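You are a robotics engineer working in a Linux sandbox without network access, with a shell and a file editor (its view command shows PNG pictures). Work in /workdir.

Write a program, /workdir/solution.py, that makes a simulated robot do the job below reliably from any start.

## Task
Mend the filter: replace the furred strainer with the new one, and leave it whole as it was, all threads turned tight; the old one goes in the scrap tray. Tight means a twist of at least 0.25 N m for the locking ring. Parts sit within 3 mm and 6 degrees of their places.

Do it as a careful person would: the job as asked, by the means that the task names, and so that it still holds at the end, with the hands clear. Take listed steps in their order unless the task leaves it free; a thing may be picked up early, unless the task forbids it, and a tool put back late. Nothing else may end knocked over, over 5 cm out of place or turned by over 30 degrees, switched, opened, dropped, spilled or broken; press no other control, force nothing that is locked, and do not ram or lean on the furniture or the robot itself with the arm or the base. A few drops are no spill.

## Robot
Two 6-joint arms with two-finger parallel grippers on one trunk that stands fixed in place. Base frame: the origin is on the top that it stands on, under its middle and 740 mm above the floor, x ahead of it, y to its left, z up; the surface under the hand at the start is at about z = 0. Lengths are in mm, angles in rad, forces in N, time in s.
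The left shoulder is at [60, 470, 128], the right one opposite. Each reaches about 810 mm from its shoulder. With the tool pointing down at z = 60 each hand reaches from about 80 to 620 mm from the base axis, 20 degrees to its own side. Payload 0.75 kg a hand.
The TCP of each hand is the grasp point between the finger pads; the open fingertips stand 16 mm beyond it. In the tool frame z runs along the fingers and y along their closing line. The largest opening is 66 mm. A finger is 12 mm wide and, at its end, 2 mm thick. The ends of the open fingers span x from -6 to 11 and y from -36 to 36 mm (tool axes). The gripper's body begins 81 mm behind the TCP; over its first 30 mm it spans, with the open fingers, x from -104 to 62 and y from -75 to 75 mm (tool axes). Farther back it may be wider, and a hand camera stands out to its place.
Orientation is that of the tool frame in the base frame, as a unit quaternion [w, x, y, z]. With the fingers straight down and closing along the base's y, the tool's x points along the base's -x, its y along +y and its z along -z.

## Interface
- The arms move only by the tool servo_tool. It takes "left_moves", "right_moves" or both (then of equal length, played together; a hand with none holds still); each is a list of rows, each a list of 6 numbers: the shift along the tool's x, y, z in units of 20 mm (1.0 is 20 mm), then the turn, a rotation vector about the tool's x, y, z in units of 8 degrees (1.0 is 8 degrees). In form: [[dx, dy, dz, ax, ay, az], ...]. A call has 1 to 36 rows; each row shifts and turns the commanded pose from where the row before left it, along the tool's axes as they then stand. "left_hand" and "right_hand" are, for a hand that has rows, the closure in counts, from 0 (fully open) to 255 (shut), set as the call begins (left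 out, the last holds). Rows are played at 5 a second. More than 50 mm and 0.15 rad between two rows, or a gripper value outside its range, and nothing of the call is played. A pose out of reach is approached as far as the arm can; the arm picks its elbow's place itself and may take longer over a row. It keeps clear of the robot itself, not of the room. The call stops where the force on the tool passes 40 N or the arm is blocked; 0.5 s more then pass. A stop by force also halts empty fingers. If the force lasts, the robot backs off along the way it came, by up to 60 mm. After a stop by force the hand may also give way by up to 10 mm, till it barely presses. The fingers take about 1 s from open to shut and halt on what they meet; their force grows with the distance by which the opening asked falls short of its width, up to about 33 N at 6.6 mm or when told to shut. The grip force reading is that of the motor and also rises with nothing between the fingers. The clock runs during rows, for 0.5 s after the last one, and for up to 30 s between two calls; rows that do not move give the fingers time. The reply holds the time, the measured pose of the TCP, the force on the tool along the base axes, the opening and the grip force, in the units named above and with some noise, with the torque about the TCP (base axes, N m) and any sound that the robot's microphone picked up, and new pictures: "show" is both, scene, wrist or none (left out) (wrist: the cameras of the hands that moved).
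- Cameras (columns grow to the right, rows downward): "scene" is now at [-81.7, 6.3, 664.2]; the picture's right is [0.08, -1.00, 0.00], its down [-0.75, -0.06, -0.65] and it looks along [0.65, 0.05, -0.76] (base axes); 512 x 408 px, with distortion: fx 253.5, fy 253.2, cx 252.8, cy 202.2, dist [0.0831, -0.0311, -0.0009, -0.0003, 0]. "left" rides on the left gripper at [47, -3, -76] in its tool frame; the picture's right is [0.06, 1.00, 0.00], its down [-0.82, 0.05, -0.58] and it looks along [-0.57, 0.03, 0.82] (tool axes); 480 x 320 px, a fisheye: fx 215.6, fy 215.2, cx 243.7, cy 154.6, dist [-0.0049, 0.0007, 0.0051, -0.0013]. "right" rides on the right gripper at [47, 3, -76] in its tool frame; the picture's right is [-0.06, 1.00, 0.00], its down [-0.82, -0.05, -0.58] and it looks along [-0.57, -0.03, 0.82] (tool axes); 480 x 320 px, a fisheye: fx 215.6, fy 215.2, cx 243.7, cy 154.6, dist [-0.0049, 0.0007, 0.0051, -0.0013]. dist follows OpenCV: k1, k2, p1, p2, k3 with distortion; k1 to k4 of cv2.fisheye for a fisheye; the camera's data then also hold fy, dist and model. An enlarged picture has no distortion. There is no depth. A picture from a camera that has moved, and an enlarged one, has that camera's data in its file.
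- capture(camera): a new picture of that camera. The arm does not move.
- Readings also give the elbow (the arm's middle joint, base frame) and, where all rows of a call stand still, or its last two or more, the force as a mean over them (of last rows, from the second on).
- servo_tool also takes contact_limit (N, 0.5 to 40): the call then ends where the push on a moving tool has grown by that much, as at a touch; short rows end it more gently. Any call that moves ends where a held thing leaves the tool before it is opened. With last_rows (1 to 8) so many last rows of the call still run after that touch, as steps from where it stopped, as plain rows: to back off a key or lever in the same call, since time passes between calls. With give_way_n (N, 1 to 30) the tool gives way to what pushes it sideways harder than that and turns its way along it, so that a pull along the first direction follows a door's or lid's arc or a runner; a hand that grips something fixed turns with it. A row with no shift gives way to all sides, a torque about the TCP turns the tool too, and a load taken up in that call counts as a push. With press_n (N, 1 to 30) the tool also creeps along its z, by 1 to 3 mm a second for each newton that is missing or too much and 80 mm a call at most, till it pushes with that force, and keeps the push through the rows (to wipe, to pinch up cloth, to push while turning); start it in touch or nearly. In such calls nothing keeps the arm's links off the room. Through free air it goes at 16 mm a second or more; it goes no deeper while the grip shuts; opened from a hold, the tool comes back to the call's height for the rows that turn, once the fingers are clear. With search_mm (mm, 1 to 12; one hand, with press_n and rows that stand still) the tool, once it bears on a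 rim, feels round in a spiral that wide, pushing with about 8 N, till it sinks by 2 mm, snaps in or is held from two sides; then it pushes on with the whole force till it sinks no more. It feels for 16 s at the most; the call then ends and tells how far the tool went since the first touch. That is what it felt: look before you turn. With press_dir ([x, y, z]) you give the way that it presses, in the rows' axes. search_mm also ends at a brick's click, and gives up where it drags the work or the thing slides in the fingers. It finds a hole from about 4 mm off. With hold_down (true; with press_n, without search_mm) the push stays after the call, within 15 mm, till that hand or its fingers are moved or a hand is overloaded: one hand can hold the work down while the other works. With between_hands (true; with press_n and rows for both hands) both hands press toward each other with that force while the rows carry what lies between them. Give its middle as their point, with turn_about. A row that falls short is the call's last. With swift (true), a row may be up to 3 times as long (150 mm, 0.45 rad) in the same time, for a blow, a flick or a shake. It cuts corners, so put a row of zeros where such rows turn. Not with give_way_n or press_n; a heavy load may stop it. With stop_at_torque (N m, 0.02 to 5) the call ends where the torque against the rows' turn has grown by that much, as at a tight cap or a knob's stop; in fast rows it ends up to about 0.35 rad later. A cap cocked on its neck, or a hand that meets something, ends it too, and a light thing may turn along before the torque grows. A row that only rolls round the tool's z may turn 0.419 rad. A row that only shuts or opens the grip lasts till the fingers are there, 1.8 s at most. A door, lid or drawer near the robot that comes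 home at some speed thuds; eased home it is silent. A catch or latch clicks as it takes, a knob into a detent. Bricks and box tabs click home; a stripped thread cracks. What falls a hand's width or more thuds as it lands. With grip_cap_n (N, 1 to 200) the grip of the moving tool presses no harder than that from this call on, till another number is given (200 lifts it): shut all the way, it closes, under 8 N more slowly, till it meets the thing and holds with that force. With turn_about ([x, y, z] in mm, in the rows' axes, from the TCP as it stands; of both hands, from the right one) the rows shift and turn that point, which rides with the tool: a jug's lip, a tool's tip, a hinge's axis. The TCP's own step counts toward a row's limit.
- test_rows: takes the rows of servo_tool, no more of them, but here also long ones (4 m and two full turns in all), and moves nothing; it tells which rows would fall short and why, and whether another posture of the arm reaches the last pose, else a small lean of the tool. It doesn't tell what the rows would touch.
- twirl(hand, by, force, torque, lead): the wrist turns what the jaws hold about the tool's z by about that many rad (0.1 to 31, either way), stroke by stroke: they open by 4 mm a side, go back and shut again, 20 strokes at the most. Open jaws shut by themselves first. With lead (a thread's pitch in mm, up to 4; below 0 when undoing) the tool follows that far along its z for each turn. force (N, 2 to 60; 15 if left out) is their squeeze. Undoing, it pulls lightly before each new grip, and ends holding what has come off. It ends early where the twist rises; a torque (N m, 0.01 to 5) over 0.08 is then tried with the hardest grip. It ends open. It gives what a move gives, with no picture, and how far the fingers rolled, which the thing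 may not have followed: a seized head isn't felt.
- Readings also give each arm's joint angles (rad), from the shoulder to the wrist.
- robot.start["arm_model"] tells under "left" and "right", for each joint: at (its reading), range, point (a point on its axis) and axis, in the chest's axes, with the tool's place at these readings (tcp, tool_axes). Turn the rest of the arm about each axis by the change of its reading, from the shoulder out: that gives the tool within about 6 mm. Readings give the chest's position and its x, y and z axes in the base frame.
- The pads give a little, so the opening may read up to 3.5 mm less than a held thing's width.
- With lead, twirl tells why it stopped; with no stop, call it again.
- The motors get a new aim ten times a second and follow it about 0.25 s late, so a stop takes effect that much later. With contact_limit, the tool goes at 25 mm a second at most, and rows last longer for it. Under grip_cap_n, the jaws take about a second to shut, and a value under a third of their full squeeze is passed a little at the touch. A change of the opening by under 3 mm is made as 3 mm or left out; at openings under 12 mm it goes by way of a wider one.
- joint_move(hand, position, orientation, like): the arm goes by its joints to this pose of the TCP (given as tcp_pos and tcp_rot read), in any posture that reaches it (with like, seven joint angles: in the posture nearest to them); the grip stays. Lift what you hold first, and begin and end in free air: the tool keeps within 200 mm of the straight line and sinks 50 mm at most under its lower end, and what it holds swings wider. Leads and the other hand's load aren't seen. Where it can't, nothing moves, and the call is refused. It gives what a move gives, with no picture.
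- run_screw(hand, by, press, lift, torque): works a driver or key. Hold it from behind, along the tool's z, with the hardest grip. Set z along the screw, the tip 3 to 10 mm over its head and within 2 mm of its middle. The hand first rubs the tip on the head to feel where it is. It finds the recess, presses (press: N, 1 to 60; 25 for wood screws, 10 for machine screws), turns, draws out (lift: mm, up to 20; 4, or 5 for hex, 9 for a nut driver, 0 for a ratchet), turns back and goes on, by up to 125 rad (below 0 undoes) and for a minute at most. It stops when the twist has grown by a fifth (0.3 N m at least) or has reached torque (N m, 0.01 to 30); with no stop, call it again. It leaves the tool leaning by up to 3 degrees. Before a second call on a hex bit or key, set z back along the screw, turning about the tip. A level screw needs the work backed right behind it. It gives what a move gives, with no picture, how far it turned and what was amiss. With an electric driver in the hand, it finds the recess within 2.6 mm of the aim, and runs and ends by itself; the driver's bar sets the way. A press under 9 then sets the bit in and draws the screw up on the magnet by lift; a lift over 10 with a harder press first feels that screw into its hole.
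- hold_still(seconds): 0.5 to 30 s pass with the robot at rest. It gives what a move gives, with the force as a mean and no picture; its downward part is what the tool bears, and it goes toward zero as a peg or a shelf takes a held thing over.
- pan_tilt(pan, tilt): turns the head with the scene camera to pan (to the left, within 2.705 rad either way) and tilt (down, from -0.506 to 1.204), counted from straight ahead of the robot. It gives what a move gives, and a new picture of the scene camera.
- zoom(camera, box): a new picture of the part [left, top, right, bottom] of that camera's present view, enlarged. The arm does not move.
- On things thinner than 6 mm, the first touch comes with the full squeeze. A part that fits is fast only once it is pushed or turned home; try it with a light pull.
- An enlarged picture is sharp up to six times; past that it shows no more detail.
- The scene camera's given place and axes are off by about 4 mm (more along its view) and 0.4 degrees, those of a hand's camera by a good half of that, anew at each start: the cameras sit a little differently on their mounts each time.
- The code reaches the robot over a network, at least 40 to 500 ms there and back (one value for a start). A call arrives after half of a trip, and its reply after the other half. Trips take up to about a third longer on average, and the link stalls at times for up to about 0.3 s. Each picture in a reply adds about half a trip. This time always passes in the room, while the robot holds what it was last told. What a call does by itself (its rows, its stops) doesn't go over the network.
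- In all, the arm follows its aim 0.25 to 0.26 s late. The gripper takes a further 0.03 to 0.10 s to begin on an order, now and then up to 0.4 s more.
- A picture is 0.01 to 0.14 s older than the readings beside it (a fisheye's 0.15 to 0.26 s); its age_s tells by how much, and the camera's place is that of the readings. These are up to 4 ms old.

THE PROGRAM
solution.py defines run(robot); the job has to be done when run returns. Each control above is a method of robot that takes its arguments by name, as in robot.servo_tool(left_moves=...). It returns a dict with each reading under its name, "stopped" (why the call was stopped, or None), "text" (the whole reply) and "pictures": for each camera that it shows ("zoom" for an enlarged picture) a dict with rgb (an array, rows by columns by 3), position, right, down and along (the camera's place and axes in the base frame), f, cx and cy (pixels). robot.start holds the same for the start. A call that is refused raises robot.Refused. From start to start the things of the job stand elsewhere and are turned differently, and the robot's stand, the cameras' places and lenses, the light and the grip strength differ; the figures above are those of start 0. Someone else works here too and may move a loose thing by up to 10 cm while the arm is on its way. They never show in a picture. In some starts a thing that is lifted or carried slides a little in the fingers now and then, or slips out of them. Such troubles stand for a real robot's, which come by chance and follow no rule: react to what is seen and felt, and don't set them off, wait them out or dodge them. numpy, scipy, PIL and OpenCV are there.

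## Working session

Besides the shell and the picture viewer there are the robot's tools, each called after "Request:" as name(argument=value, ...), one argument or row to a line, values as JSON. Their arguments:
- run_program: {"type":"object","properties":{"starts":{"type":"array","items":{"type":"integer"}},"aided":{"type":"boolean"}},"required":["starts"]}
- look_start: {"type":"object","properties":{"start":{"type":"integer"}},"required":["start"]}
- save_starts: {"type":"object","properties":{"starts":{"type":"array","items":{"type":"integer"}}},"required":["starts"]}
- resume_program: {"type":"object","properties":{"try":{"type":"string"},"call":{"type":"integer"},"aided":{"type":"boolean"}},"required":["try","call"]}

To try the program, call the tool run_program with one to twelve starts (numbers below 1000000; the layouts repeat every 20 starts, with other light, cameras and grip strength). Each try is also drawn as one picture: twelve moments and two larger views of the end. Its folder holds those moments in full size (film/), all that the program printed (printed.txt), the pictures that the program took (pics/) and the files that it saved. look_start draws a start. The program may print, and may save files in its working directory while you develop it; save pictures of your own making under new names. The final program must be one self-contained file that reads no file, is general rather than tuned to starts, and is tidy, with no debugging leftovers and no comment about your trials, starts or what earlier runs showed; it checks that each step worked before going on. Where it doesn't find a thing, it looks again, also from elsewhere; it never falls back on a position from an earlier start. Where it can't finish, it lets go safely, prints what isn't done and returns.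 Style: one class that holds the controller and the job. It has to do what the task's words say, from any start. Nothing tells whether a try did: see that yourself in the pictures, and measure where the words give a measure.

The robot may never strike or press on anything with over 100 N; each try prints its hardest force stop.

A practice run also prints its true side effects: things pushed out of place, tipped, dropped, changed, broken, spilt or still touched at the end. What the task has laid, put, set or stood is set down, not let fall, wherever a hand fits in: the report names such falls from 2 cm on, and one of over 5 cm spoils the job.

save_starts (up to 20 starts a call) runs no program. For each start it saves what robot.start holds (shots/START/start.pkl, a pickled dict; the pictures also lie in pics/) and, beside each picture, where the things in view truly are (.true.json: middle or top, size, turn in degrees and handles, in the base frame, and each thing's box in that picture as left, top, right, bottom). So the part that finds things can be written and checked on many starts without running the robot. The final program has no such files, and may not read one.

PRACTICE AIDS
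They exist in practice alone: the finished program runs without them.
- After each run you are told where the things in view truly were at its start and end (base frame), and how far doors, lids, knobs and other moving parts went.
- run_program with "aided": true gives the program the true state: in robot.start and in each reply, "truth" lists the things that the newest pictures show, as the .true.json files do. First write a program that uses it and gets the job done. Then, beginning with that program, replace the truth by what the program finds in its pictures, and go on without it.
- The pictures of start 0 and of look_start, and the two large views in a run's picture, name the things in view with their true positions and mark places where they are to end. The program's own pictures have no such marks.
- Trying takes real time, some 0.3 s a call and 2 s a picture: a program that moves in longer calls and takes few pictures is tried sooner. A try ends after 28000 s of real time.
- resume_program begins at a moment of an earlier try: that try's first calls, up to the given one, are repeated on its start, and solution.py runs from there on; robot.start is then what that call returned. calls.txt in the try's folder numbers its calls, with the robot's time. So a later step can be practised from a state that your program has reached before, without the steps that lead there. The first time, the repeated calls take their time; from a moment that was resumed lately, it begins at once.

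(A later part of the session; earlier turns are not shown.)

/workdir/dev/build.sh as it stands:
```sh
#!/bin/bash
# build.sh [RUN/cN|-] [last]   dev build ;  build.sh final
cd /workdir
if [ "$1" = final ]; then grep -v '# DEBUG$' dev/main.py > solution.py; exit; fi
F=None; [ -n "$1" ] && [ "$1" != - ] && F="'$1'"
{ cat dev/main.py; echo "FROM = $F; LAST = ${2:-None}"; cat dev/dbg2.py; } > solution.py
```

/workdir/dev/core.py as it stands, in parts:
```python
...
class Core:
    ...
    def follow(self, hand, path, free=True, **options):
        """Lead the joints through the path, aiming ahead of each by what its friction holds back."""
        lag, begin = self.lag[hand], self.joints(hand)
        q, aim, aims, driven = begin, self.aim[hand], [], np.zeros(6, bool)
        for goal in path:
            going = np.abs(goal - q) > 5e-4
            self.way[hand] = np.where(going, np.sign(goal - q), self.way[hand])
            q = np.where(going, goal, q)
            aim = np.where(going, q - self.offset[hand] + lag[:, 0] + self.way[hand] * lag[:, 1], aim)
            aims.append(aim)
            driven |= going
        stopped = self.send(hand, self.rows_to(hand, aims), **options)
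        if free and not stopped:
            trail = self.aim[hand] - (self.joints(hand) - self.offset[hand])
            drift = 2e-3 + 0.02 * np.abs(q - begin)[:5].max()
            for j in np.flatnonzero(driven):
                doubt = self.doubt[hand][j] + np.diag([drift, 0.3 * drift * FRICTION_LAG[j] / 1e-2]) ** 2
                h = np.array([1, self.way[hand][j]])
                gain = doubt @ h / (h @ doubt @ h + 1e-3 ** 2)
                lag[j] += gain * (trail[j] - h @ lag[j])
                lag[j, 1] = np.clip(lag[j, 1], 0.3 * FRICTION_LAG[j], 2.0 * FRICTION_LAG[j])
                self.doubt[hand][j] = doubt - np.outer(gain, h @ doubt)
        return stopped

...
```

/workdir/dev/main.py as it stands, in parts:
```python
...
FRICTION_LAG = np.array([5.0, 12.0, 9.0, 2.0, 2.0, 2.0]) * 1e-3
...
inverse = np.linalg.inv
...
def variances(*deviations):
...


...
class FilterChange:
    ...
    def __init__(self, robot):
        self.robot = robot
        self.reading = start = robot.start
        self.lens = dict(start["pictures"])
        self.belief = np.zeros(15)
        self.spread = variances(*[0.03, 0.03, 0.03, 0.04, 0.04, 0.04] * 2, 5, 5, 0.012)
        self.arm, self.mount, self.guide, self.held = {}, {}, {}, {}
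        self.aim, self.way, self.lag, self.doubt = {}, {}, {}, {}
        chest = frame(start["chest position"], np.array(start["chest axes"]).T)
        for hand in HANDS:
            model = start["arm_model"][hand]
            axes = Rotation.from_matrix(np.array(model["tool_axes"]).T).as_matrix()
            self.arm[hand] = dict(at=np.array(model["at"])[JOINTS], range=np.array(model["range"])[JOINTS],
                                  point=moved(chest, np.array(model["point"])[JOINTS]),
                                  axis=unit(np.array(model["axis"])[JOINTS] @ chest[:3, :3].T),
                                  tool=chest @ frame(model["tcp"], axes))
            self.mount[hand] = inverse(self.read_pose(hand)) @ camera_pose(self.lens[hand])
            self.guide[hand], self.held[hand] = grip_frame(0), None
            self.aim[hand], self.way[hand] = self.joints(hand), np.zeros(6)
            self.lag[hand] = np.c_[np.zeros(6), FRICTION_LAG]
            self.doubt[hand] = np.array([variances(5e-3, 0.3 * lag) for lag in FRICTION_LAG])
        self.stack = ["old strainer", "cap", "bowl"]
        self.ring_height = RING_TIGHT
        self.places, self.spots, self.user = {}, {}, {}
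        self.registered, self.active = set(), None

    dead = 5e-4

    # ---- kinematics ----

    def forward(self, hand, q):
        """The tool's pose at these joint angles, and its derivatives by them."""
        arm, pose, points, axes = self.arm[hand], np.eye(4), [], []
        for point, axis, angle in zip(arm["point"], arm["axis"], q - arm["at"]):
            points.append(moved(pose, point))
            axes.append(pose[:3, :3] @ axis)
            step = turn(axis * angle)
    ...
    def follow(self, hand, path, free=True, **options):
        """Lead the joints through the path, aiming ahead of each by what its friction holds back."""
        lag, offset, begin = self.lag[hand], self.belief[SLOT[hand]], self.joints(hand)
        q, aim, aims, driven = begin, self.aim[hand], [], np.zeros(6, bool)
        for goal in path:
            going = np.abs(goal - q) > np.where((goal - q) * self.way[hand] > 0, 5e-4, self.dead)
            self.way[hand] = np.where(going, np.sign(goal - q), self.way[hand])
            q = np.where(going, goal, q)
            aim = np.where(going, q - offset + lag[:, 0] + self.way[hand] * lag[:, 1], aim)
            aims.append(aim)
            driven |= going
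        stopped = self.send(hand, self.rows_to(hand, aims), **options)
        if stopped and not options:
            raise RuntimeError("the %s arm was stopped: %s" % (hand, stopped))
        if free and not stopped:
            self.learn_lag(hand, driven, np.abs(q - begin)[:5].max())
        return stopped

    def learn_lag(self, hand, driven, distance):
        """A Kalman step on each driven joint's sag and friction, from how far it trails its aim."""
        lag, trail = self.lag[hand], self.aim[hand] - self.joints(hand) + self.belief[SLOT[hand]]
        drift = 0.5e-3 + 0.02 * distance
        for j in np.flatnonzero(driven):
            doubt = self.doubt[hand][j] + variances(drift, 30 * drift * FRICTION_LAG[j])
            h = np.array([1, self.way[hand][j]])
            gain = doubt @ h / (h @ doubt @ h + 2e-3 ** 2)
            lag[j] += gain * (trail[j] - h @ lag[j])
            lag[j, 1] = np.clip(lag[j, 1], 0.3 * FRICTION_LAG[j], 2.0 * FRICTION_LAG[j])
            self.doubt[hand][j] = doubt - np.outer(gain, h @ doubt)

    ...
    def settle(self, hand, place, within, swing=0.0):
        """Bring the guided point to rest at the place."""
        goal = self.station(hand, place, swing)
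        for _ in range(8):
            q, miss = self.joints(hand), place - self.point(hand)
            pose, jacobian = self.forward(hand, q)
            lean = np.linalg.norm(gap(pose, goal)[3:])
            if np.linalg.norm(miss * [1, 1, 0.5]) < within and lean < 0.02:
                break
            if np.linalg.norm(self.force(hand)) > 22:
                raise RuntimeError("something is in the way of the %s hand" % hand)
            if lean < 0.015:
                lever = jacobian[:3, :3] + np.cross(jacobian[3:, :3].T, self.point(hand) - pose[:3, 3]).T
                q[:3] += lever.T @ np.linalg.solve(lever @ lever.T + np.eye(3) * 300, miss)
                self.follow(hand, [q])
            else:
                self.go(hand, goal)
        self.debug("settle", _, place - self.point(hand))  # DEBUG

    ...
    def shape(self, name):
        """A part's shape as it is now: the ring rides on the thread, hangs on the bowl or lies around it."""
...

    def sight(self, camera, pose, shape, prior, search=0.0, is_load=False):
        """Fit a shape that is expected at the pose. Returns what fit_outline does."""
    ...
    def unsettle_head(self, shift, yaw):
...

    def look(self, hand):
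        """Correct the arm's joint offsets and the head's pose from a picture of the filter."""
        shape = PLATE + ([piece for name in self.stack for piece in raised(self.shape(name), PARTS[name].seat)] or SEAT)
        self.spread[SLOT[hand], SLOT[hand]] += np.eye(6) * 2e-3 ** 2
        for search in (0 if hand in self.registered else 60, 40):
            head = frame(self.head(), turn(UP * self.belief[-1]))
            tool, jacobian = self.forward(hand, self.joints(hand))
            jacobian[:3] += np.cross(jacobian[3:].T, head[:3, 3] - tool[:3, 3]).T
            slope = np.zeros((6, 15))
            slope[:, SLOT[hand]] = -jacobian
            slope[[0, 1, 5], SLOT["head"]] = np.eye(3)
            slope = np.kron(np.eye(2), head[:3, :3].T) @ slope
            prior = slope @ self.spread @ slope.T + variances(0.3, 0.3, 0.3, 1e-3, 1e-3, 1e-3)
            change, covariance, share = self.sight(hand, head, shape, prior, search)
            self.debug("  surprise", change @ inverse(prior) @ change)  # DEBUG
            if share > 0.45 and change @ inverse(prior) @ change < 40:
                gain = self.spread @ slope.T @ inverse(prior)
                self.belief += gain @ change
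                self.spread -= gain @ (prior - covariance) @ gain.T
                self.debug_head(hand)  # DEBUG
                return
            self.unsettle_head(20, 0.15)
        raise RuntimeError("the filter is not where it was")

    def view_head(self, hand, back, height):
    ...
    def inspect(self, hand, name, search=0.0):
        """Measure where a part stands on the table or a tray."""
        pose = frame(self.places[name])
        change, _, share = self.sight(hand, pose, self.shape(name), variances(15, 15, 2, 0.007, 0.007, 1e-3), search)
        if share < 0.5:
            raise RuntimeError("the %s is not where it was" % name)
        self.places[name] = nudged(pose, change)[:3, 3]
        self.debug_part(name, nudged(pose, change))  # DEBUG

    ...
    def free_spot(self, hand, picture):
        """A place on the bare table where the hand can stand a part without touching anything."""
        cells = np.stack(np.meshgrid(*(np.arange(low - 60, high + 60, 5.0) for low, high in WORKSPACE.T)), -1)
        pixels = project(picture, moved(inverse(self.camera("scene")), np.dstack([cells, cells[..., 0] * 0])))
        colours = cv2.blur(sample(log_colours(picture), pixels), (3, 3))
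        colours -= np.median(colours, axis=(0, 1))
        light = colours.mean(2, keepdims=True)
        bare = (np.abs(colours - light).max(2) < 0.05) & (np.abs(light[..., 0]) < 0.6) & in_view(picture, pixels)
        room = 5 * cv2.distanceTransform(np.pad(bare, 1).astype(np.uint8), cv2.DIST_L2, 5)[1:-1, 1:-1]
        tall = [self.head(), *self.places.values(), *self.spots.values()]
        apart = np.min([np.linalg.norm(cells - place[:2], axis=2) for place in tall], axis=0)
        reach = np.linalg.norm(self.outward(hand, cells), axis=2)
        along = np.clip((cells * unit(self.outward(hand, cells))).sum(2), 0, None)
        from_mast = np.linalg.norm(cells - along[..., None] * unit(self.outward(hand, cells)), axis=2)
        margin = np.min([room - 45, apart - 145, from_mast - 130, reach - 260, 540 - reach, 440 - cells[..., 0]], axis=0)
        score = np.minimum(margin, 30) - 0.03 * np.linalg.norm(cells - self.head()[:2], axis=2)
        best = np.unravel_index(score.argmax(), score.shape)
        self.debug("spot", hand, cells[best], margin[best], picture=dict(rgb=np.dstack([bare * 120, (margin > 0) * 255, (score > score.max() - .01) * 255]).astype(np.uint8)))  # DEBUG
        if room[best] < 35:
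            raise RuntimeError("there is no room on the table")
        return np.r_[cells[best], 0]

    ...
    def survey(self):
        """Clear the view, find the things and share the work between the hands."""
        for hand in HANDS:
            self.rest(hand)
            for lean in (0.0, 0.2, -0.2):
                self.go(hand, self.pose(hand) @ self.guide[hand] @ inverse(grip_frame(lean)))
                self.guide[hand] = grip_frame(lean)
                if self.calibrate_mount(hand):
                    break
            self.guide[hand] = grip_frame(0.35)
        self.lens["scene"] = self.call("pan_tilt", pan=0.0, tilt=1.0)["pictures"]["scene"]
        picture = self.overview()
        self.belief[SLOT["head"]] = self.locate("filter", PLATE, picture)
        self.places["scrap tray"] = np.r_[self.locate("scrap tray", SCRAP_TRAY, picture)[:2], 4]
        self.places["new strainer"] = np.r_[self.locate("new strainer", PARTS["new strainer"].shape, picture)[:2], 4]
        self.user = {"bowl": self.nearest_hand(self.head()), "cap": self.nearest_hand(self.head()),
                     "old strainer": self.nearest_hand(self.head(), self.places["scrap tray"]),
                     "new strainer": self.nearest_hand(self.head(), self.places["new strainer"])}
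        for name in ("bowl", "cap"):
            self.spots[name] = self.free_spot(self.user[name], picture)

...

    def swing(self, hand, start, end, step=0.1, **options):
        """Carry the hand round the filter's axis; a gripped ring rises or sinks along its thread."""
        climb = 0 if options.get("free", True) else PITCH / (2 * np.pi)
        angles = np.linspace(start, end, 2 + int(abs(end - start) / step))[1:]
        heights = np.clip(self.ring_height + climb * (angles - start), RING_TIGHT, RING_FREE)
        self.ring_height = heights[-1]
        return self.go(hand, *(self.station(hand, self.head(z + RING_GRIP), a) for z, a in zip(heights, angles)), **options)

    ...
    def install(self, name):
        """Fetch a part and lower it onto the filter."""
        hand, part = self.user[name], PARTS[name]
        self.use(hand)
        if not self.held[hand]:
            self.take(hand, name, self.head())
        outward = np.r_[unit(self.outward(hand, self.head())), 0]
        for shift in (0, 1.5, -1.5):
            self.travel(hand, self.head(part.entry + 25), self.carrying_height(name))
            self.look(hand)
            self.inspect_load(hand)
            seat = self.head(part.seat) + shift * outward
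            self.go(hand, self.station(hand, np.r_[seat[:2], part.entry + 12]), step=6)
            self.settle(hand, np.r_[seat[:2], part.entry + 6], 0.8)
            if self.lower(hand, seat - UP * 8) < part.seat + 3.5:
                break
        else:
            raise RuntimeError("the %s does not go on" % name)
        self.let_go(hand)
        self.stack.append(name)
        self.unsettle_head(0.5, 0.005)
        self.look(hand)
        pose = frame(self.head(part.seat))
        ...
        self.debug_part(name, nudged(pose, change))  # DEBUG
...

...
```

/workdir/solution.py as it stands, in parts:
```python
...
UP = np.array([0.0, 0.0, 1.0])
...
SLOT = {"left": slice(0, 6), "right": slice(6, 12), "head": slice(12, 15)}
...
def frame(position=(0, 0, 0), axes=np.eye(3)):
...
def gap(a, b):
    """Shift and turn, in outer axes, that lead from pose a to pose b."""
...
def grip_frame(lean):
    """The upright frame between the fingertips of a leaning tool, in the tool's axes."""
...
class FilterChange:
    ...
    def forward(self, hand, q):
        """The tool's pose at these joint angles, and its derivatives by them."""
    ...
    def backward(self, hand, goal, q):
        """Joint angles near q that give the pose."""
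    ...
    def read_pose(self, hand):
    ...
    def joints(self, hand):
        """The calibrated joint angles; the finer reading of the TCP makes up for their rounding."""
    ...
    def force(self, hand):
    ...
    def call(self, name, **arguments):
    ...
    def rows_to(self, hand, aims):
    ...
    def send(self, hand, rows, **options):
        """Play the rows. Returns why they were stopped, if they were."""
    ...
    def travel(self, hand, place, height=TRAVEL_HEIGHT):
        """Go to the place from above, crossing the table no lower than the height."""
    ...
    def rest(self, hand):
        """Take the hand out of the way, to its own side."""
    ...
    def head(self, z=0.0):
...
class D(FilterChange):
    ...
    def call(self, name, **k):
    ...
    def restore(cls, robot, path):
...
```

```bash
cd /workdir && python3 -c "
import numpy as np
np.set_printoptions(precision=1,suppress=True,linewidth=200)
A=np.loadtxt('runs/021_start6/lag.txt')
for r in A[1:50]: print(int(r[0]), (r[3:9]*r[9:15]).astype(int), r[15:21]*1e3, 'dq',)
"
```

```text
201 [ 1  1 -1  1  1 -1] [  6.6  18.9 -31.3   5.8  10.5  -5.9] dq
202 [-1  1 -1  1  1 -1] [ -7.1  12.3 -19.3  11.    3.2  -8.5] dq
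203 [-1 -1  1  1 -1 -1] [-6.8 -2.   0.   8.8 -1.8 -6.1] dq
204 [ 0 -1  1  0 -1  1] [-6.8 -7.   3.   8.8 -4.9 -1.9] dq
205 [ 0 -1  1  0 -1  1] [-6.  -9.7  1.7  6.  -3.5 -1. ] dq
206 [ 1 -1  1 -1 -1  1] [  4.4 -10.    1.9   3.7  -2.9  -2.5] dq
207 [-1 -1  1 -1 -1 -1] [ -8.9 -10.4   1.7   2.3  -0.6  -7.6] dq
208 [-1 -1  1 -1 -1 -1] [ -7.7 -10.4   2.6   1.5  -0.3  -5. ] dq
209 [ 0 -1  1 -1 -1  1] [-7.5 -9.3  9.5  0.9 -8.6  0.4] dq
210 [ 0  1  1 -1 -1  1] [-5.9  9.5  2.3  0.2 -5.1  1.2] dq
211 [ 1 -1  1 -1 -1  1] [  6.8 -11.7   3.7   3.6  -4.7   0.9] dq
212 [ 1 -1  1  1 -1  1] [  7.3 -10.5   5.1   5.   -7.3  -0.7] dq
213 [ 1 -1 -1 -1  1 -1] [  7.  -17.1  -6.8   0.1  -0.   -6.3] dq
214 [ 1 -1  1 -1 -1 -1] [  3.5 -18.   10.8   3.8  -7.9  -6.9] dq
215 [-1 -1  1  1 -1 -1] [-11.7 -17.1  11.1   9.1 -11.8  -7.4] dq
216 [-1  0  1  1 -1 -1] [-10.  -17.4  19.2   8.3 -18.4  -7.7] dq
217 [ 0  0  1  0 -1 -1] [ -9.5 -16.4  15.    7.8 -16.   -8. ] dq
218 [ 1  1  1  0 -1 -1] [ 3.1  8.3 -3.4  7.9  1.2 -8.3] dq
219 [-1  1 -1  0  1 -1] [ -7.5   8.9 -14.3   4.9   1.   -6.6] dq
220 [ 1  1  1 -1 -1  1] [6.6 9.6 1.3 0.1 1.3 0.3] dq
221 [ 1  1  1 -1  0  1] [ 3.6  2.1  4.   5.1 -7.2 -3.7] dq
222 [-1 -1  1  1 -1 -1] [ -7.6 -22.8  12.1   5.3 -10.6  -5.4] dq
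223 [ 1 -1  1 -1 -1  1] [  7.  -19.8  10.   -0.7  -5.9   0.8] dq
224 [ 1 -1 -1 -1  1  1] [  7.7 -15.4 -10.8  -0.6   0.6   0.6] dq
225 [ 1  1  1 -1 -1  1] [ 8.5 13.4 -6.9  0.1  2.2  2.3] dq
226 [ 1  1 -1  0 -1  1] [  8.9  11.5 -16.9  -0.1  -0.2   3.2] dq
227 [ 1  1  1  0 -1  1] [ 6.6  9.9  0.6  3.4 -3.1  1. ] dq
228 [-1 -1  1  1 -1 -1] [ -5.7 -16.    3.6   3.2  -6.1  -2.2] dq
229 [ 1  1  1 -1 -1  1] [ 6.4 11.9 -1.5  1.8 -0.6  1.2] dq
230 [-1  1  1  1 -1 -1] [-5.9 11.  -6.6  4.9  1.1  0.5] dq
231 [ 1  1  1  0 -1  1] [ 4.6  7.3 -0.2  5.1  1.2 -0.1] dq
232 [-1 -1  1  0 -1 -1] [ -8.9 -18.8   7.5   7.3  -5.2  -5.7] dq
233 [-1 -1  1  1 -1 -1] [ -8.4 -18.6  14.8   7.  -12.5  -6.7] dq
234 [-1  0  1  1 -1 -1] [ -8.1 -17.7  11.2   7.9 -11.8  -7.7] dq
235 [ 0 -1 -1  1  1 -1] [ -8.4 -18.3  -8.    4.6  -3.6  -6.7] dq
236 [-1  0  1 -1 -1 -1] [ -6.6 -14.4  10.9   0.3  -9.5  -2. ] dq
237 [ 1  1  1  0 -1  1] [ 5.1  6.   2.3  7.3 -0.5 -0.1] dq
238 [-1 -1  1  1 -1 -1] [ -6.7 -18.5   8.5   5.3  -6.6  -5.7] dq
239 [ 1  1  1  0 -1 -1] [ 3.6  9.2 -0.3  5.6  2.6 -5.7] dq
240 [-1  1  1  0 -1 -1] [-7.6  2.7  7.3  2.  -9.6 -3.1] dq
241 [ 0 -1  1 -1 -1  1] [ -6.8 -16.3   1.    2.2  -1.8   2.7] dq
242 [ 1  1  1  1 -1  1] [ 4.3 10.9 -3.9  6.   1.1  0.5] dq
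243 [-1  1  0  0 -1 -1] [-6.5  5.4 -2.3  6.  -9.4 -2.9] dq
244 [ 1 -1  1  0 -1  1] [  4.7 -19.9  11.7   6.  -11.2  -1.5] dq
245 [ 0 -1  1  0 -1 -1] [  5.  -16.8   6.2   6.   -5.2  -7.6] dq
246 [ 0 -1 -1  0  1 -1] [  4.3 -15.1 -16.6   5.8   3.   -8.6] dq
247 [-1  1  1  0 -1 -1] [ -8.2   9.4  -3.6   5.9   2.8 -10.5] dq
248 [-1  1  1  0 -1 -1] [-6.9  8.   2.2  5.8 -3.7 -9.7] dq
249 [ 1 -1  1  0 -1 -1] [  5.8 -17.   10.7   3.8  -7.3  -2.7] dq
```

```bash
cd /workdir && cat > dev/x3.py <<'EOF'
def run(robot):
    d = D.restore(robot, '017_start6/c5'); hand = 'left'
    d.debug = lambda *a, **k: None
    d.rest('right')
    d.guide[hand] = grip_frame(0.4) @ frame([0, 0, -58])
    base = d.head(100)
    d.travel(hand, base + UP * 40, 140)
    np.set_printoptions(precision=1)
    def show(tag): print(tag, 'trail', (d.aim[hand] - d.joints(hand) + d.belief[SLOT[hand]]) * 1e3, 'pos', gap(d.forward(hand, d.aim[hand])[0], d.read_pose(hand)) * [1, 1, 1, 1e3, 1e3, 1e3], d.force(hand))
    def down(dz, n=1):
        g = frame(UP * -dz) @ d.forward(hand, d.aim[hand])[0]
        q = d.backward(hand, g, d.aim[hand]); a = d.aim[hand]
        d.send(hand, d.rows_to(hand, [a + (q - a) * (i + 1) / n for i in range(n)]))
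    show('start')
    for i in range(5): d.send(hand, [[0.] * 6]); show('zero')
    for i in range(8):
        down(3); show('down3')
        if i > 3:
            d.call('hold_still', seconds=0.5); show('  hold'); d.send(hand, [[0.] * 6] * 2); show('  zero')
    for i in range(8): down(3, 3); show('down3/3')
EOF
dev/build.sh - && cat dev/x3.py >> solution.py
```

```text
(no output)
```

Request:
resume_program(
  try="017_start6",
  call=199,
  aided=true,
)

```text
start 6: the program ran to its end; ended at 379 s after 31 calls; force stops 0; side effects: none; picture: runs/022_start6/film.png
truly, at the start (base frame, mm): inlet filter head middle [272.0, -14.0, 36.0], turned -104.0 degrees; new strainer middle [252.0, 274.0, 43.0], turned -99.0 degrees; centring cap middle [272.0, -14.0, 136.0], turned -104.0 degrees; filter bowl middle [272.0, -14.0, 103.0], turned -104.0 degrees; locking ring middle [272.0, -14.0, 54.0], turned -104.0 degrees; furred strainer middle [272.0, -14.0, 97.0], turned -104.0 degrees; scrap top [337.0, -236.0, 4.0], turned -90.0 degrees; scrap tray middle [337.0, -236.0, 13.0], turned -90.0 degrees; cartridge tray middle [320.0, 319.0, 7.0], turned -99.0 degrees; filter leaflet middle [610.0, 48.0, 133.0], turned -90.0 degrees
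truly, at the end (base frame, mm): inlet filter head middle [269.0, -25.0, 36.0], turned -106.0 degrees; new strainer middle [252.0, 274.0, 43.0], turned -99.0 degrees; centring cap middle [349.0, -411.0, 8.0], turned -155.0 degrees; filter bowl middle [182.0, -163.0, 49.0], turned -100.0 degrees; locking ring middle [181.0, -164.0, 10.0], turned 58.0 degrees; furred strainer middle [347.0, -240.0, 43.0], turned -130.0 degrees; scrap top [337.0, -236.0, 4.0], turned -90.0 degrees; scrap tray middle [337.0, -236.0, 13.0], turned -90.0 degrees; filter leaflet middle [610.0, 48.0, 133.0], turned -90.0 degrees; cartridge tray middle [320.0, 319.0, 7.0], turned -99.0 degrees
os [ 1.   4.9 -1.   1.5  0.9  8.7] [-1.9  4.6 -1.7]
zero trail [  4.   14.3 -24.4   2.6   8.   -4.9] pos [ 0.9  4.8 -0.9  1.5  0.9  8.7] [-1.5  3.8 -1.7]
down3 trail [  3.4   9.2 -13.6   2.3  -2.5  -4.7] pos [ 0.7  4.3 -0.4  5.8  3.2  8.1] [-1.9  3.9 -1.6]
down3 trail [ 3.9  8.6 -2.9  2.4 -2.8 -4.5] pos [ 1.7  2.6  3.3 -2.3 -1.2  8.8] [-0.6  1.   0.3]
down3 trail [ 3.5  8.6  0.9  2.1 -2.7 -4.3] pos [ 1.7  1.8  4.8 -6.1 -3.4  8.9] [ 1.1 -0.2  1.6]
down3 trail [ 3.5  9.1 -2.8  2.   1.7 -4.1] pos [ 1.7  1.7  4.  -7.6 -2.9  5.8] [-0.1 -0.7  2. ]
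down3 trail [ 3.4  8.4  4.   1.9 -3.4 -3.9] pos [ 1.8  1.3  5.8 -8.7 -4.5  6. ] [ 1.3 -0.6  1.3]
  hold trail [ 3.9  7.9  0.5  0.1 -0.8 -3.9] pos [ 1.7  1.4  4.4 -7.6 -2.9  5.8] [ 0.6 -0.4  1. ]
  zero trail [ 3.9  7.6  0.3  0.1 -0.8 -3.9] pos [ 1.7  1.4  4.2 -7.6 -2.9  5.8] [ 0.5 -1.4  1.4]
down3 trail [ 3.6  6.5  5.9 -0.1 -4.5 -3.6] pos [ 1.7  0.9  5.4 -8.7 -4.5  6. ] [ 0.1 -0.1  2.1]
  hold trail [ 4.1  6.4  4.4  0.1 -3.  -3.6] pos [ 2.   1.   4.9 -7.6 -2.9  5.8] [ 0.3 -0.3  1.7]
  zero trail [ 4.   6.   4.2  0.  -3.1 -3.6] pos [ 1.9  1.   4.6 -7.6 -2.9  5.8] [-0.7  0.7  1.1]
down3 trail [ 3.7  6.7 -2.7 -0.1  1.  -3.4] pos [ 1.5  1.5  2.7 -4.6 -2.5  4.3] [ 0.7 -1.6  1. ]
  hold trail [ 3.4  6.5 -3.6  0.1  1.6 -3.4] pos [ 1.4  1.5  2.3 -3.5 -0.9  4.1] [ 0.6 -1.2  2. ]
  zero trail [ 3.5  5.7 -3.5  0.1  2.  -3.4] pos [ 1.5  1.4  1.9 -3.5 -0.9  4.1] [ 0.6 -0.6  1. ]
down3 trail [ 3.1  7.  -1.7 -0.1  2.8 -3.2] pos [ 1.4  0.9  3.4 -7.6 -2.9  5.8] [0.8 0.5 2. ]
  hold trail [ 3.   6.7 -2.2 -0.1  2.5 -3.2] pos [ 1.3  1.   3.  -7.6 -2.9  5.8] [ 1.3 -1.3  1.5]
  zero trail [ 2.8  5.9 -2.4 -0.2  2.7 -3.2] pos [ 1.2  0.9  2.5 -4.6 -2.5  4.3] [ 0.7 -0.7  2.5]
down3/3 trail [ 3.   7.  -0.5 -0.2 -2.2 -3. ] pos [ 1.1  1.5  3.4 -3.5 -0.9  4.1] [0.2 0.1 1.6]
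down3/3 trail [ 2.8  7.5 -1.1 -0.4  0.9 -0.8] pos [ 1.1  1.   3.7 -7.6 -2.9  5.8] [-0.7 -0.6  1.8]
down3/3 trail [ 2.7  6.5  7.1 -0.5 -4.  -0.6] pos [ 1.4  0.2  5.9 -8.6 -5.1  3.3] [-0.3  0.   2.2]
down3/3 trail [ 2.7  5.2  5.5 -0.6 -3.7 -0.4] pos [ 1.3  0.3  4.6 -6.4 -1.8  2.9] [0.9 0.2 1.4]
down3/3 trail [ 2.6  5.6  3.4 -0.8 -3.  -0.2] pos [ 1.1  0.6  4.1 -6.4 -1.8  2.9] [ 0.5 -0.6  0.4]
down3/3 trail [ 2.8  7.   1.6 -0.8 -3.3  0. ] pos [ 1.   1.1  4.1 -6.4 -1.8  2.9] [-0.1 -1.   0.8]
down3/3 trail [ 2.8  8.5 -5.4 -0.9 -0.7  0.3] pos [ 0.6  2.1  2.5 -3.5 -0.9  4.1] [ 0.8 -1.3  1.3]
down3/3 trail [ 3.  10.2 -2.1 -0.9 -0.1  0.5] pos [ 1.   1.4  4.7 -7.5 -3.4  3.1] [1.  0.3 1.6]
```

```bash
cd /workdir && cat runs/022_start6/printed.txt
```

```text
start trail [  4.5  15.4 -26.5   4.7   7.5  -5.9] pos [ 1.3  5.6 -1.1  3.3  0.2 10.1] [-1.9  6.  -2.3]
zero trail [  4.5  15.3 -26.1   2.7   7.9  -4.9] pos [ 1.   5.3 -1.   1.7  1.3  9.8] [-2.1  4.7 -1.6]
zero trail [  4.4  14.9 -25.    2.7   7.2  -4.9] pos [ 1.   5.2 -0.9  1.8  0.7  7.1] [-1.9  4.8 -2.2]
zero trail [  4.4  14.8 -24.8   2.7   7.5  -4.9] pos [ 1.   5.1 -0.8  1.5  0.9  8.7] [-1.6  4.9 -1.6]
zero trail [  4.3  14.2 -24.6   2.6   7.9  -4.9] pos [ 1.   4.9 -1.   1.5  0.9  8.7] [-1.9  4.6 -1.7]
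zero trail [  4.   14.3 -24.4   2.6   8.   -4.9] pos [ 0.9  4.8 -0.9  1.5  0.9  8.7] [-1.5  3.8 -1.7]
down3 trail [  3.4   9.2 -13.6   2.3  -2.5  -4.7] pos [ 0.7  4.3 -0.4  5.8  3.2  8.1] [-1.9  3.9 -1.6]
down3 trail [ 3.9  8.6 -2.9  2.4 -2.8 -4.5] pos [ 1.7  2.6  3.3 -2.3 -1.2  8.8] [-0.6  1.   0.3]
down3 trail [ 3.5  8.6  0.9  2.1 -2.7 -4.3] pos [ 1.7  1.8  4.8 -6.1 -3.4  8.9] [ 1.1 -0.2  1.6]
down3 trail [ 3.5  9.1 -2.8  2.   1.7 -4.1] pos [ 1.7  1.7  4.  -7.6 -2.9  5.8] [-0.1 -0.7  2. ]
down3 trail [ 3.4  8.4  4.   1.9 -3.4 -3.9] pos [ 1.8  1.3  5.8 -8.7 -4.5  6. ] [ 1.3 -0.6  1.3]
  hold trail [ 3.9  7.9  0.5  0.1 -0.8 -3.9] pos [ 1.7  1.4  4.4 -7.6 -2.9  5.8] [ 0.6 -0.4  1. ]
  zero trail [ 3.9  7.6  0.3  0.1 -0.8 -3.9] pos [ 1.7  1.4  4.2 -7.6 -2.9  5.8] [ 0.5 -1.4  1.4]
down3 trail [ 3.6  6.5  5.9 -0.1 -4.5 -3.6] pos [ 1.7  0.9  5.4 -8.7 -4.5  6. ] [ 0.1 -0.1  2.1]
  hold trail [ 4.1  6.4  4.4  0.1 -3.  -3.6] pos [ 2.   1.   4.9 -7.6 -2.9  5.8] [ 0.3 -0.3  1.7]
  zero trail [ 4.   6.   4.2  0.  -3.1 -3.6] pos [ 1.9  1.   4.6 -7.6 -2.9  5.8] [-0.7  0.7  1.1]
down3 trail [ 3.7  6.7 -2.7 -0.1  1.  -3.4] pos [ 1.5  1.5  2.7 -4.6 -2.5  4.3] [ 0.7 -1.6  1. ]
  hold trail [ 3.4  6.5 -3.6  0.1  1.6 -3.4] pos [ 1.4  1.5  2.3 -3.5 -0.9  4.1] [ 0.6 -1.2  2. ]
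  zero trail [ 3.5  5.7 -3.5  0.1  2.  -3.4] pos [ 1.5  1.4  1.9 -3.5 -0.9  4.1] [ 0.6 -0.6  1. ]
down3 trail [ 3.1  7.  -1.7 -0.1  2.8 -3.2] pos [ 1.4  0.9  3.4 -7.6 -2.9  5.8] [0.8 0.5 2. ]
  hold trail [ 3.   6.7 -2.2 -0.1  2.5 -3.2] pos [ 1.3  1.   3.  -7.6 -2.9  5.8] [ 1.3 -1.3  1.5]
  zero trail [ 2.8  5.9 -2.4 -0.2  2.7 -3.2] pos [ 1.2  0.9  2.5 -4.6 -2.5  4.3] [ 0.7 -0.7  2.5]
down3/3 trail [ 3.   7.  -0.5 -0.2 -2.2 -3. ] pos [ 1.1  1.5  3.4 -3.5 -0.9  4.1] [0.2 0.1 1.6]
down3/3 trail [ 2.8  7.5 -1.1 -0.4  0.9 -0.8] pos [ 1.1  1.   3.7 -7.6 -2.9  5.8] [-0.7 -0.6  1.8]
down3/3 trail [ 2.7  6.5  7.1 -0.5 -4.  -0.6] pos [ 1.4  0.2  5.9 -8.6 -5.1  3.3] [-0.3  0.   2.2]
down3/3 trail [ 2.7  5.2  5.5 -0.6 -3.7 -0.4] pos [ 1.3  0.3  4.6 -6.4 -1.8  2.9] [0.9 0.2 1.4]
down3/3 trail [ 2.6  5.6  3.4 -0.8 -3.  -0.2] pos [ 1.1  0.6  4.1 -6.4 -1.8  2.9] [ 0.5 -0.6  0.4]
down3/3 trail [ 2.8  7.   1.6 -0.8 -3.3  0. ] pos [ 1.   1.1  4.1 -6.4 -1.8  2.9] [-0.1 -1.   0.8]
down3/3 trail [ 2.8  8.5 -5.4 -0.9 -0.7  0.3] pos [ 0.6  2.1  2.5 -3.5 -0.9  4.1] [ 0.8 -1.3  1.3]
down3/3 trail [ 3.  10.2 -2.1 -0.9 -0.1  0.5] pos [ 1.   1.4  4.7 -7.5 -3.4  3.1] [1.  0.3 1.6]
```

```bash
cd /workdir && python3 - <<'EOF'
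s=open('dev/main.py').read()
def rep(a,b,n=1):
    global s
    assert s.count(a)>=1,a
    s=s.replace(a,b)
rep("np.abs(goal - q) > np.where((goal - q) * self.way[hand] > 0, 5e-4, self.dead)","np.abs(goal - q) > 5e-4")
rep("\n    dead = 5e-4\n","")
rep("drift = 0.5e-3 + 0.02 * distance","drift = 1e-3 + 0.02 * distance")
rep("(h @ doubt @ h + 2e-3 ** 2)","(h @ doubt @ h + (1e-3 + 0.1 * FRICTION_LAG[j]) ** 2)")
rep("np.linalg.norm(miss * [1, 1, 0.5]) < within","np.linalg.norm(miss * [1, 1, 0.35]) < within")
rep("* 2, 5, 5, 0.012)","* 2, 7, 7, 0.012)")
rep("if share > 0.45 and change @ inverse(prior) @ change < 40:","if share > 0.65 and change @ inverse(prior) @ change < 40:")
rep("""            self.unsettle_head(20, 0.15)
""","""            self.unsettle_head(20, 0.15)
            self.spread[SLOT[hand], SLOT[hand]] += np.eye(6) * 8e-3 ** 2
""")
rep("""        pose = frame(self.places[name])
        change, _, share = self.sight(hand, pose, self.shape(name), variances(15, 15, 2, 0.007, 0.007, 1e-3), search)""","""        pose = frame(np.r_[self.places[name][:2], 2])
        change, _, share = self.sight(hand, pose, self.shape(name), variances(15, 15, 4, 0.01, 0.01, 1e-3), search)""")
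rep("def swing(self, hand, start, end, step=0.1, **options):","def swing(self, hand, start, end, step=0.095, **options):")
rep("apart - 145","apart - 130")
rep('for name in ("bowl", "cap"):\n            self.spots','for name in ("cap", "bowl"):\n            self.spots')
rep("for shift in (0, 1.5, -1.5):","for shift in (0, 0, -1.5, 1.5):")
rep("part.entry + 6], 0.8)","part.entry + 6], 1.0)")
rep("< part.seat + 3.5:","< part.seat + 4:")
open('dev/main.py','w').write(s)
EOF
dev/build.sh 017_start6/c5
```

```text
(no output)
```

Request:
resume_program(
  try="017_start6",
  call=199,
  aided=true,
)

```text
start 6: the program crashed; ended at 519 s after 154 calls; force stops 0; side effects: none; picture: runs/023_start6/film.png
truly, at the start (base frame, mm): inlet filter head middle [272.0, -14.0, 36.0], turned -104.0 degrees; new strainer middle [252.0, 274.0, 43.0], turned -99.0 degrees; centring cap middle [272.0, -14.0, 136.0], turned -104.0 degrees; filter bowl middle [272.0, -14.0, 103.0], turned -104.0 degrees; locking ring middle [272.0, -14.0, 54.0], turned -104.0 degrees; furred strainer middle [272.0, -14.0, 97.0], turned -104.0 degrees; scrap top [337.0, -236.0, 4.0], turned -90.0 degrees; scrap tray middle [337.0, -236.0, 13.0], turned -90.0 degrees; cartridge tray middle [320.0, 319.0, 7.0], turned -99.0 degrees; filter leaflet middle [610.0, 48.0, 133.0], turned -90.0 degrees
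truly, at the end (base frame, mm): inlet filter head middle [270.0, -26.0, 36.0], turned -106.0 degrees; new strainer middle [270.0, -26.0, 97.0], turned -122.0 degrees; centring cap middle [270.0, -26.0, 136.0], turned -102.0 degrees; filter bowl middle [270.0, -25.0, 103.0], turned -107.0 degrees; locking ring middle [270.0, -26.0, 61.0], turned 44.0 degrees; furred strainer middle [347.0, -240.0, 43.0], turned -130.0 degrees; scrap top [337.0, -236.0, 4.0], turned -90.0 degrees; scrap tray middle [337.0, -236.0, 13.0], turned -90.0 degrees; cartridge tray middle [320.0, 319.0, 7.0], turned -99.0 degrees; filter leaflet middle [610.0, 48.0, 133.0], turned -90.0 degrees
1.03 1.74] -0.9 off [ -8.17  15.44 -23.87 -12.91  42.01 -45.29]
[337] sight right dark [ 0.27  0.17 -0.46 -0.27  0.13  0.  ] [0.18 0.24 0.61 0.44 0.27 0.06] 0.76 dbg/337_60.jpg
      part bowl [271.3  -24.09  53.54] tilt [0.13 0.27] err [ 1.42  1.14 -0.46] true tilt 0
CHECKPOINT c8 call 337 clock 493.5 real 269
===== tighten the ring
[339] sight right blue [ 0.92 -0.85  1.37 -0.02 -0.17 -0.1 ] [0.31 0.11 0.23 0.06 0.1  0.16] 0.9 dbg/339_61.jpg
[339]   surprise 1.31 
      head [270.81 -24.62] yaw 73.1 err [0.81 1.38] -0.9 off [ -6.71  15.05 -20.56 -12.95  42.15 -45.39]
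[342] sight right blue [-0.81 -0.52 -0.87  0.04  0.13 -0.17] [0.1  0.17 0.14 0.11 0.07 0.15] 0.85 dbg/342_62.jpg
[342]   surprise 0.87 
      head [270.53 -24.92] yaw 73.0 err [0.53 1.08] -1.0 off [ -4.98  13.05 -19.76 -14.24  41.31 -44.43]
[344] sight right blue [ 0.59  1.75 -0.26 -0.01 -0.02  0.29] [0.2  0.18 0.15 0.1  0.1  0.19] 0.81 dbg/344_63.jpg
[344]   surprise 3.53 
      head [270.52 -24.91] yaw 73.1 err [0.52 1.09] -0.9 off [ -8.32  11.89 -18.73 -14.71  40.9  -43.03]
[346] sight right blue [ 0.96 -1.47  0.11 -0.1  -0.04 -0.08] [0.27 0.11 0.17 0.07 0.12 0.15] 0.82 dbg/346_64.jpg
[346]   surprise 3.49 
      head [270.45 -24.98] yaw 73.0 err [0.45 1.02] -1.0 off [ -6.29   9.73 -15.52 -13.27  41.02 -42.73]
[349] settle 3 [-0.63 -0.12  0.47] 
[352] sight right blue [-0.74  1.66  0.62  0.25  0.19  0.23] [0.15 0.15 0.14 0.11 0.09 0.17] 0.64 dbg/352_65.jpg
[352]   surprise 4.88 
[353] sight right blue [-2.04  2.87  0.39  0.56  0.53  0.21] [0.12 0.16 0.19 0.17 0.14 0.21] 0.61 dbg/353_66.jpg
[353]   surprise 2.46 
Traceback (most recent call last):
  File "solution.py", line 1027, in run
    d.run()
    ~~~~~^^
  File "solution.py", line 952, in run
    step()
    ~~~~^^
  File "solution.py", line 1020, in g
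    self.checkpoint('c%d' % i); print('=====', label); return f()
                                                              ~^^
  File "solution.py", line 801, in tighten
    self.grip_ring(hand, angle, high)
    ~~~~~~~~~~~~~~^^^^^^^^^^^^^^^^^^^
  File "solution.py", line 756, in grip_ring
    self.look(hand)
    ~~~~~~~~~^^^^^^
  File "solution.py", line 629, in look
    raise RuntimeError("the filter is not where it was")
RuntimeError: the filter is not where it was
```

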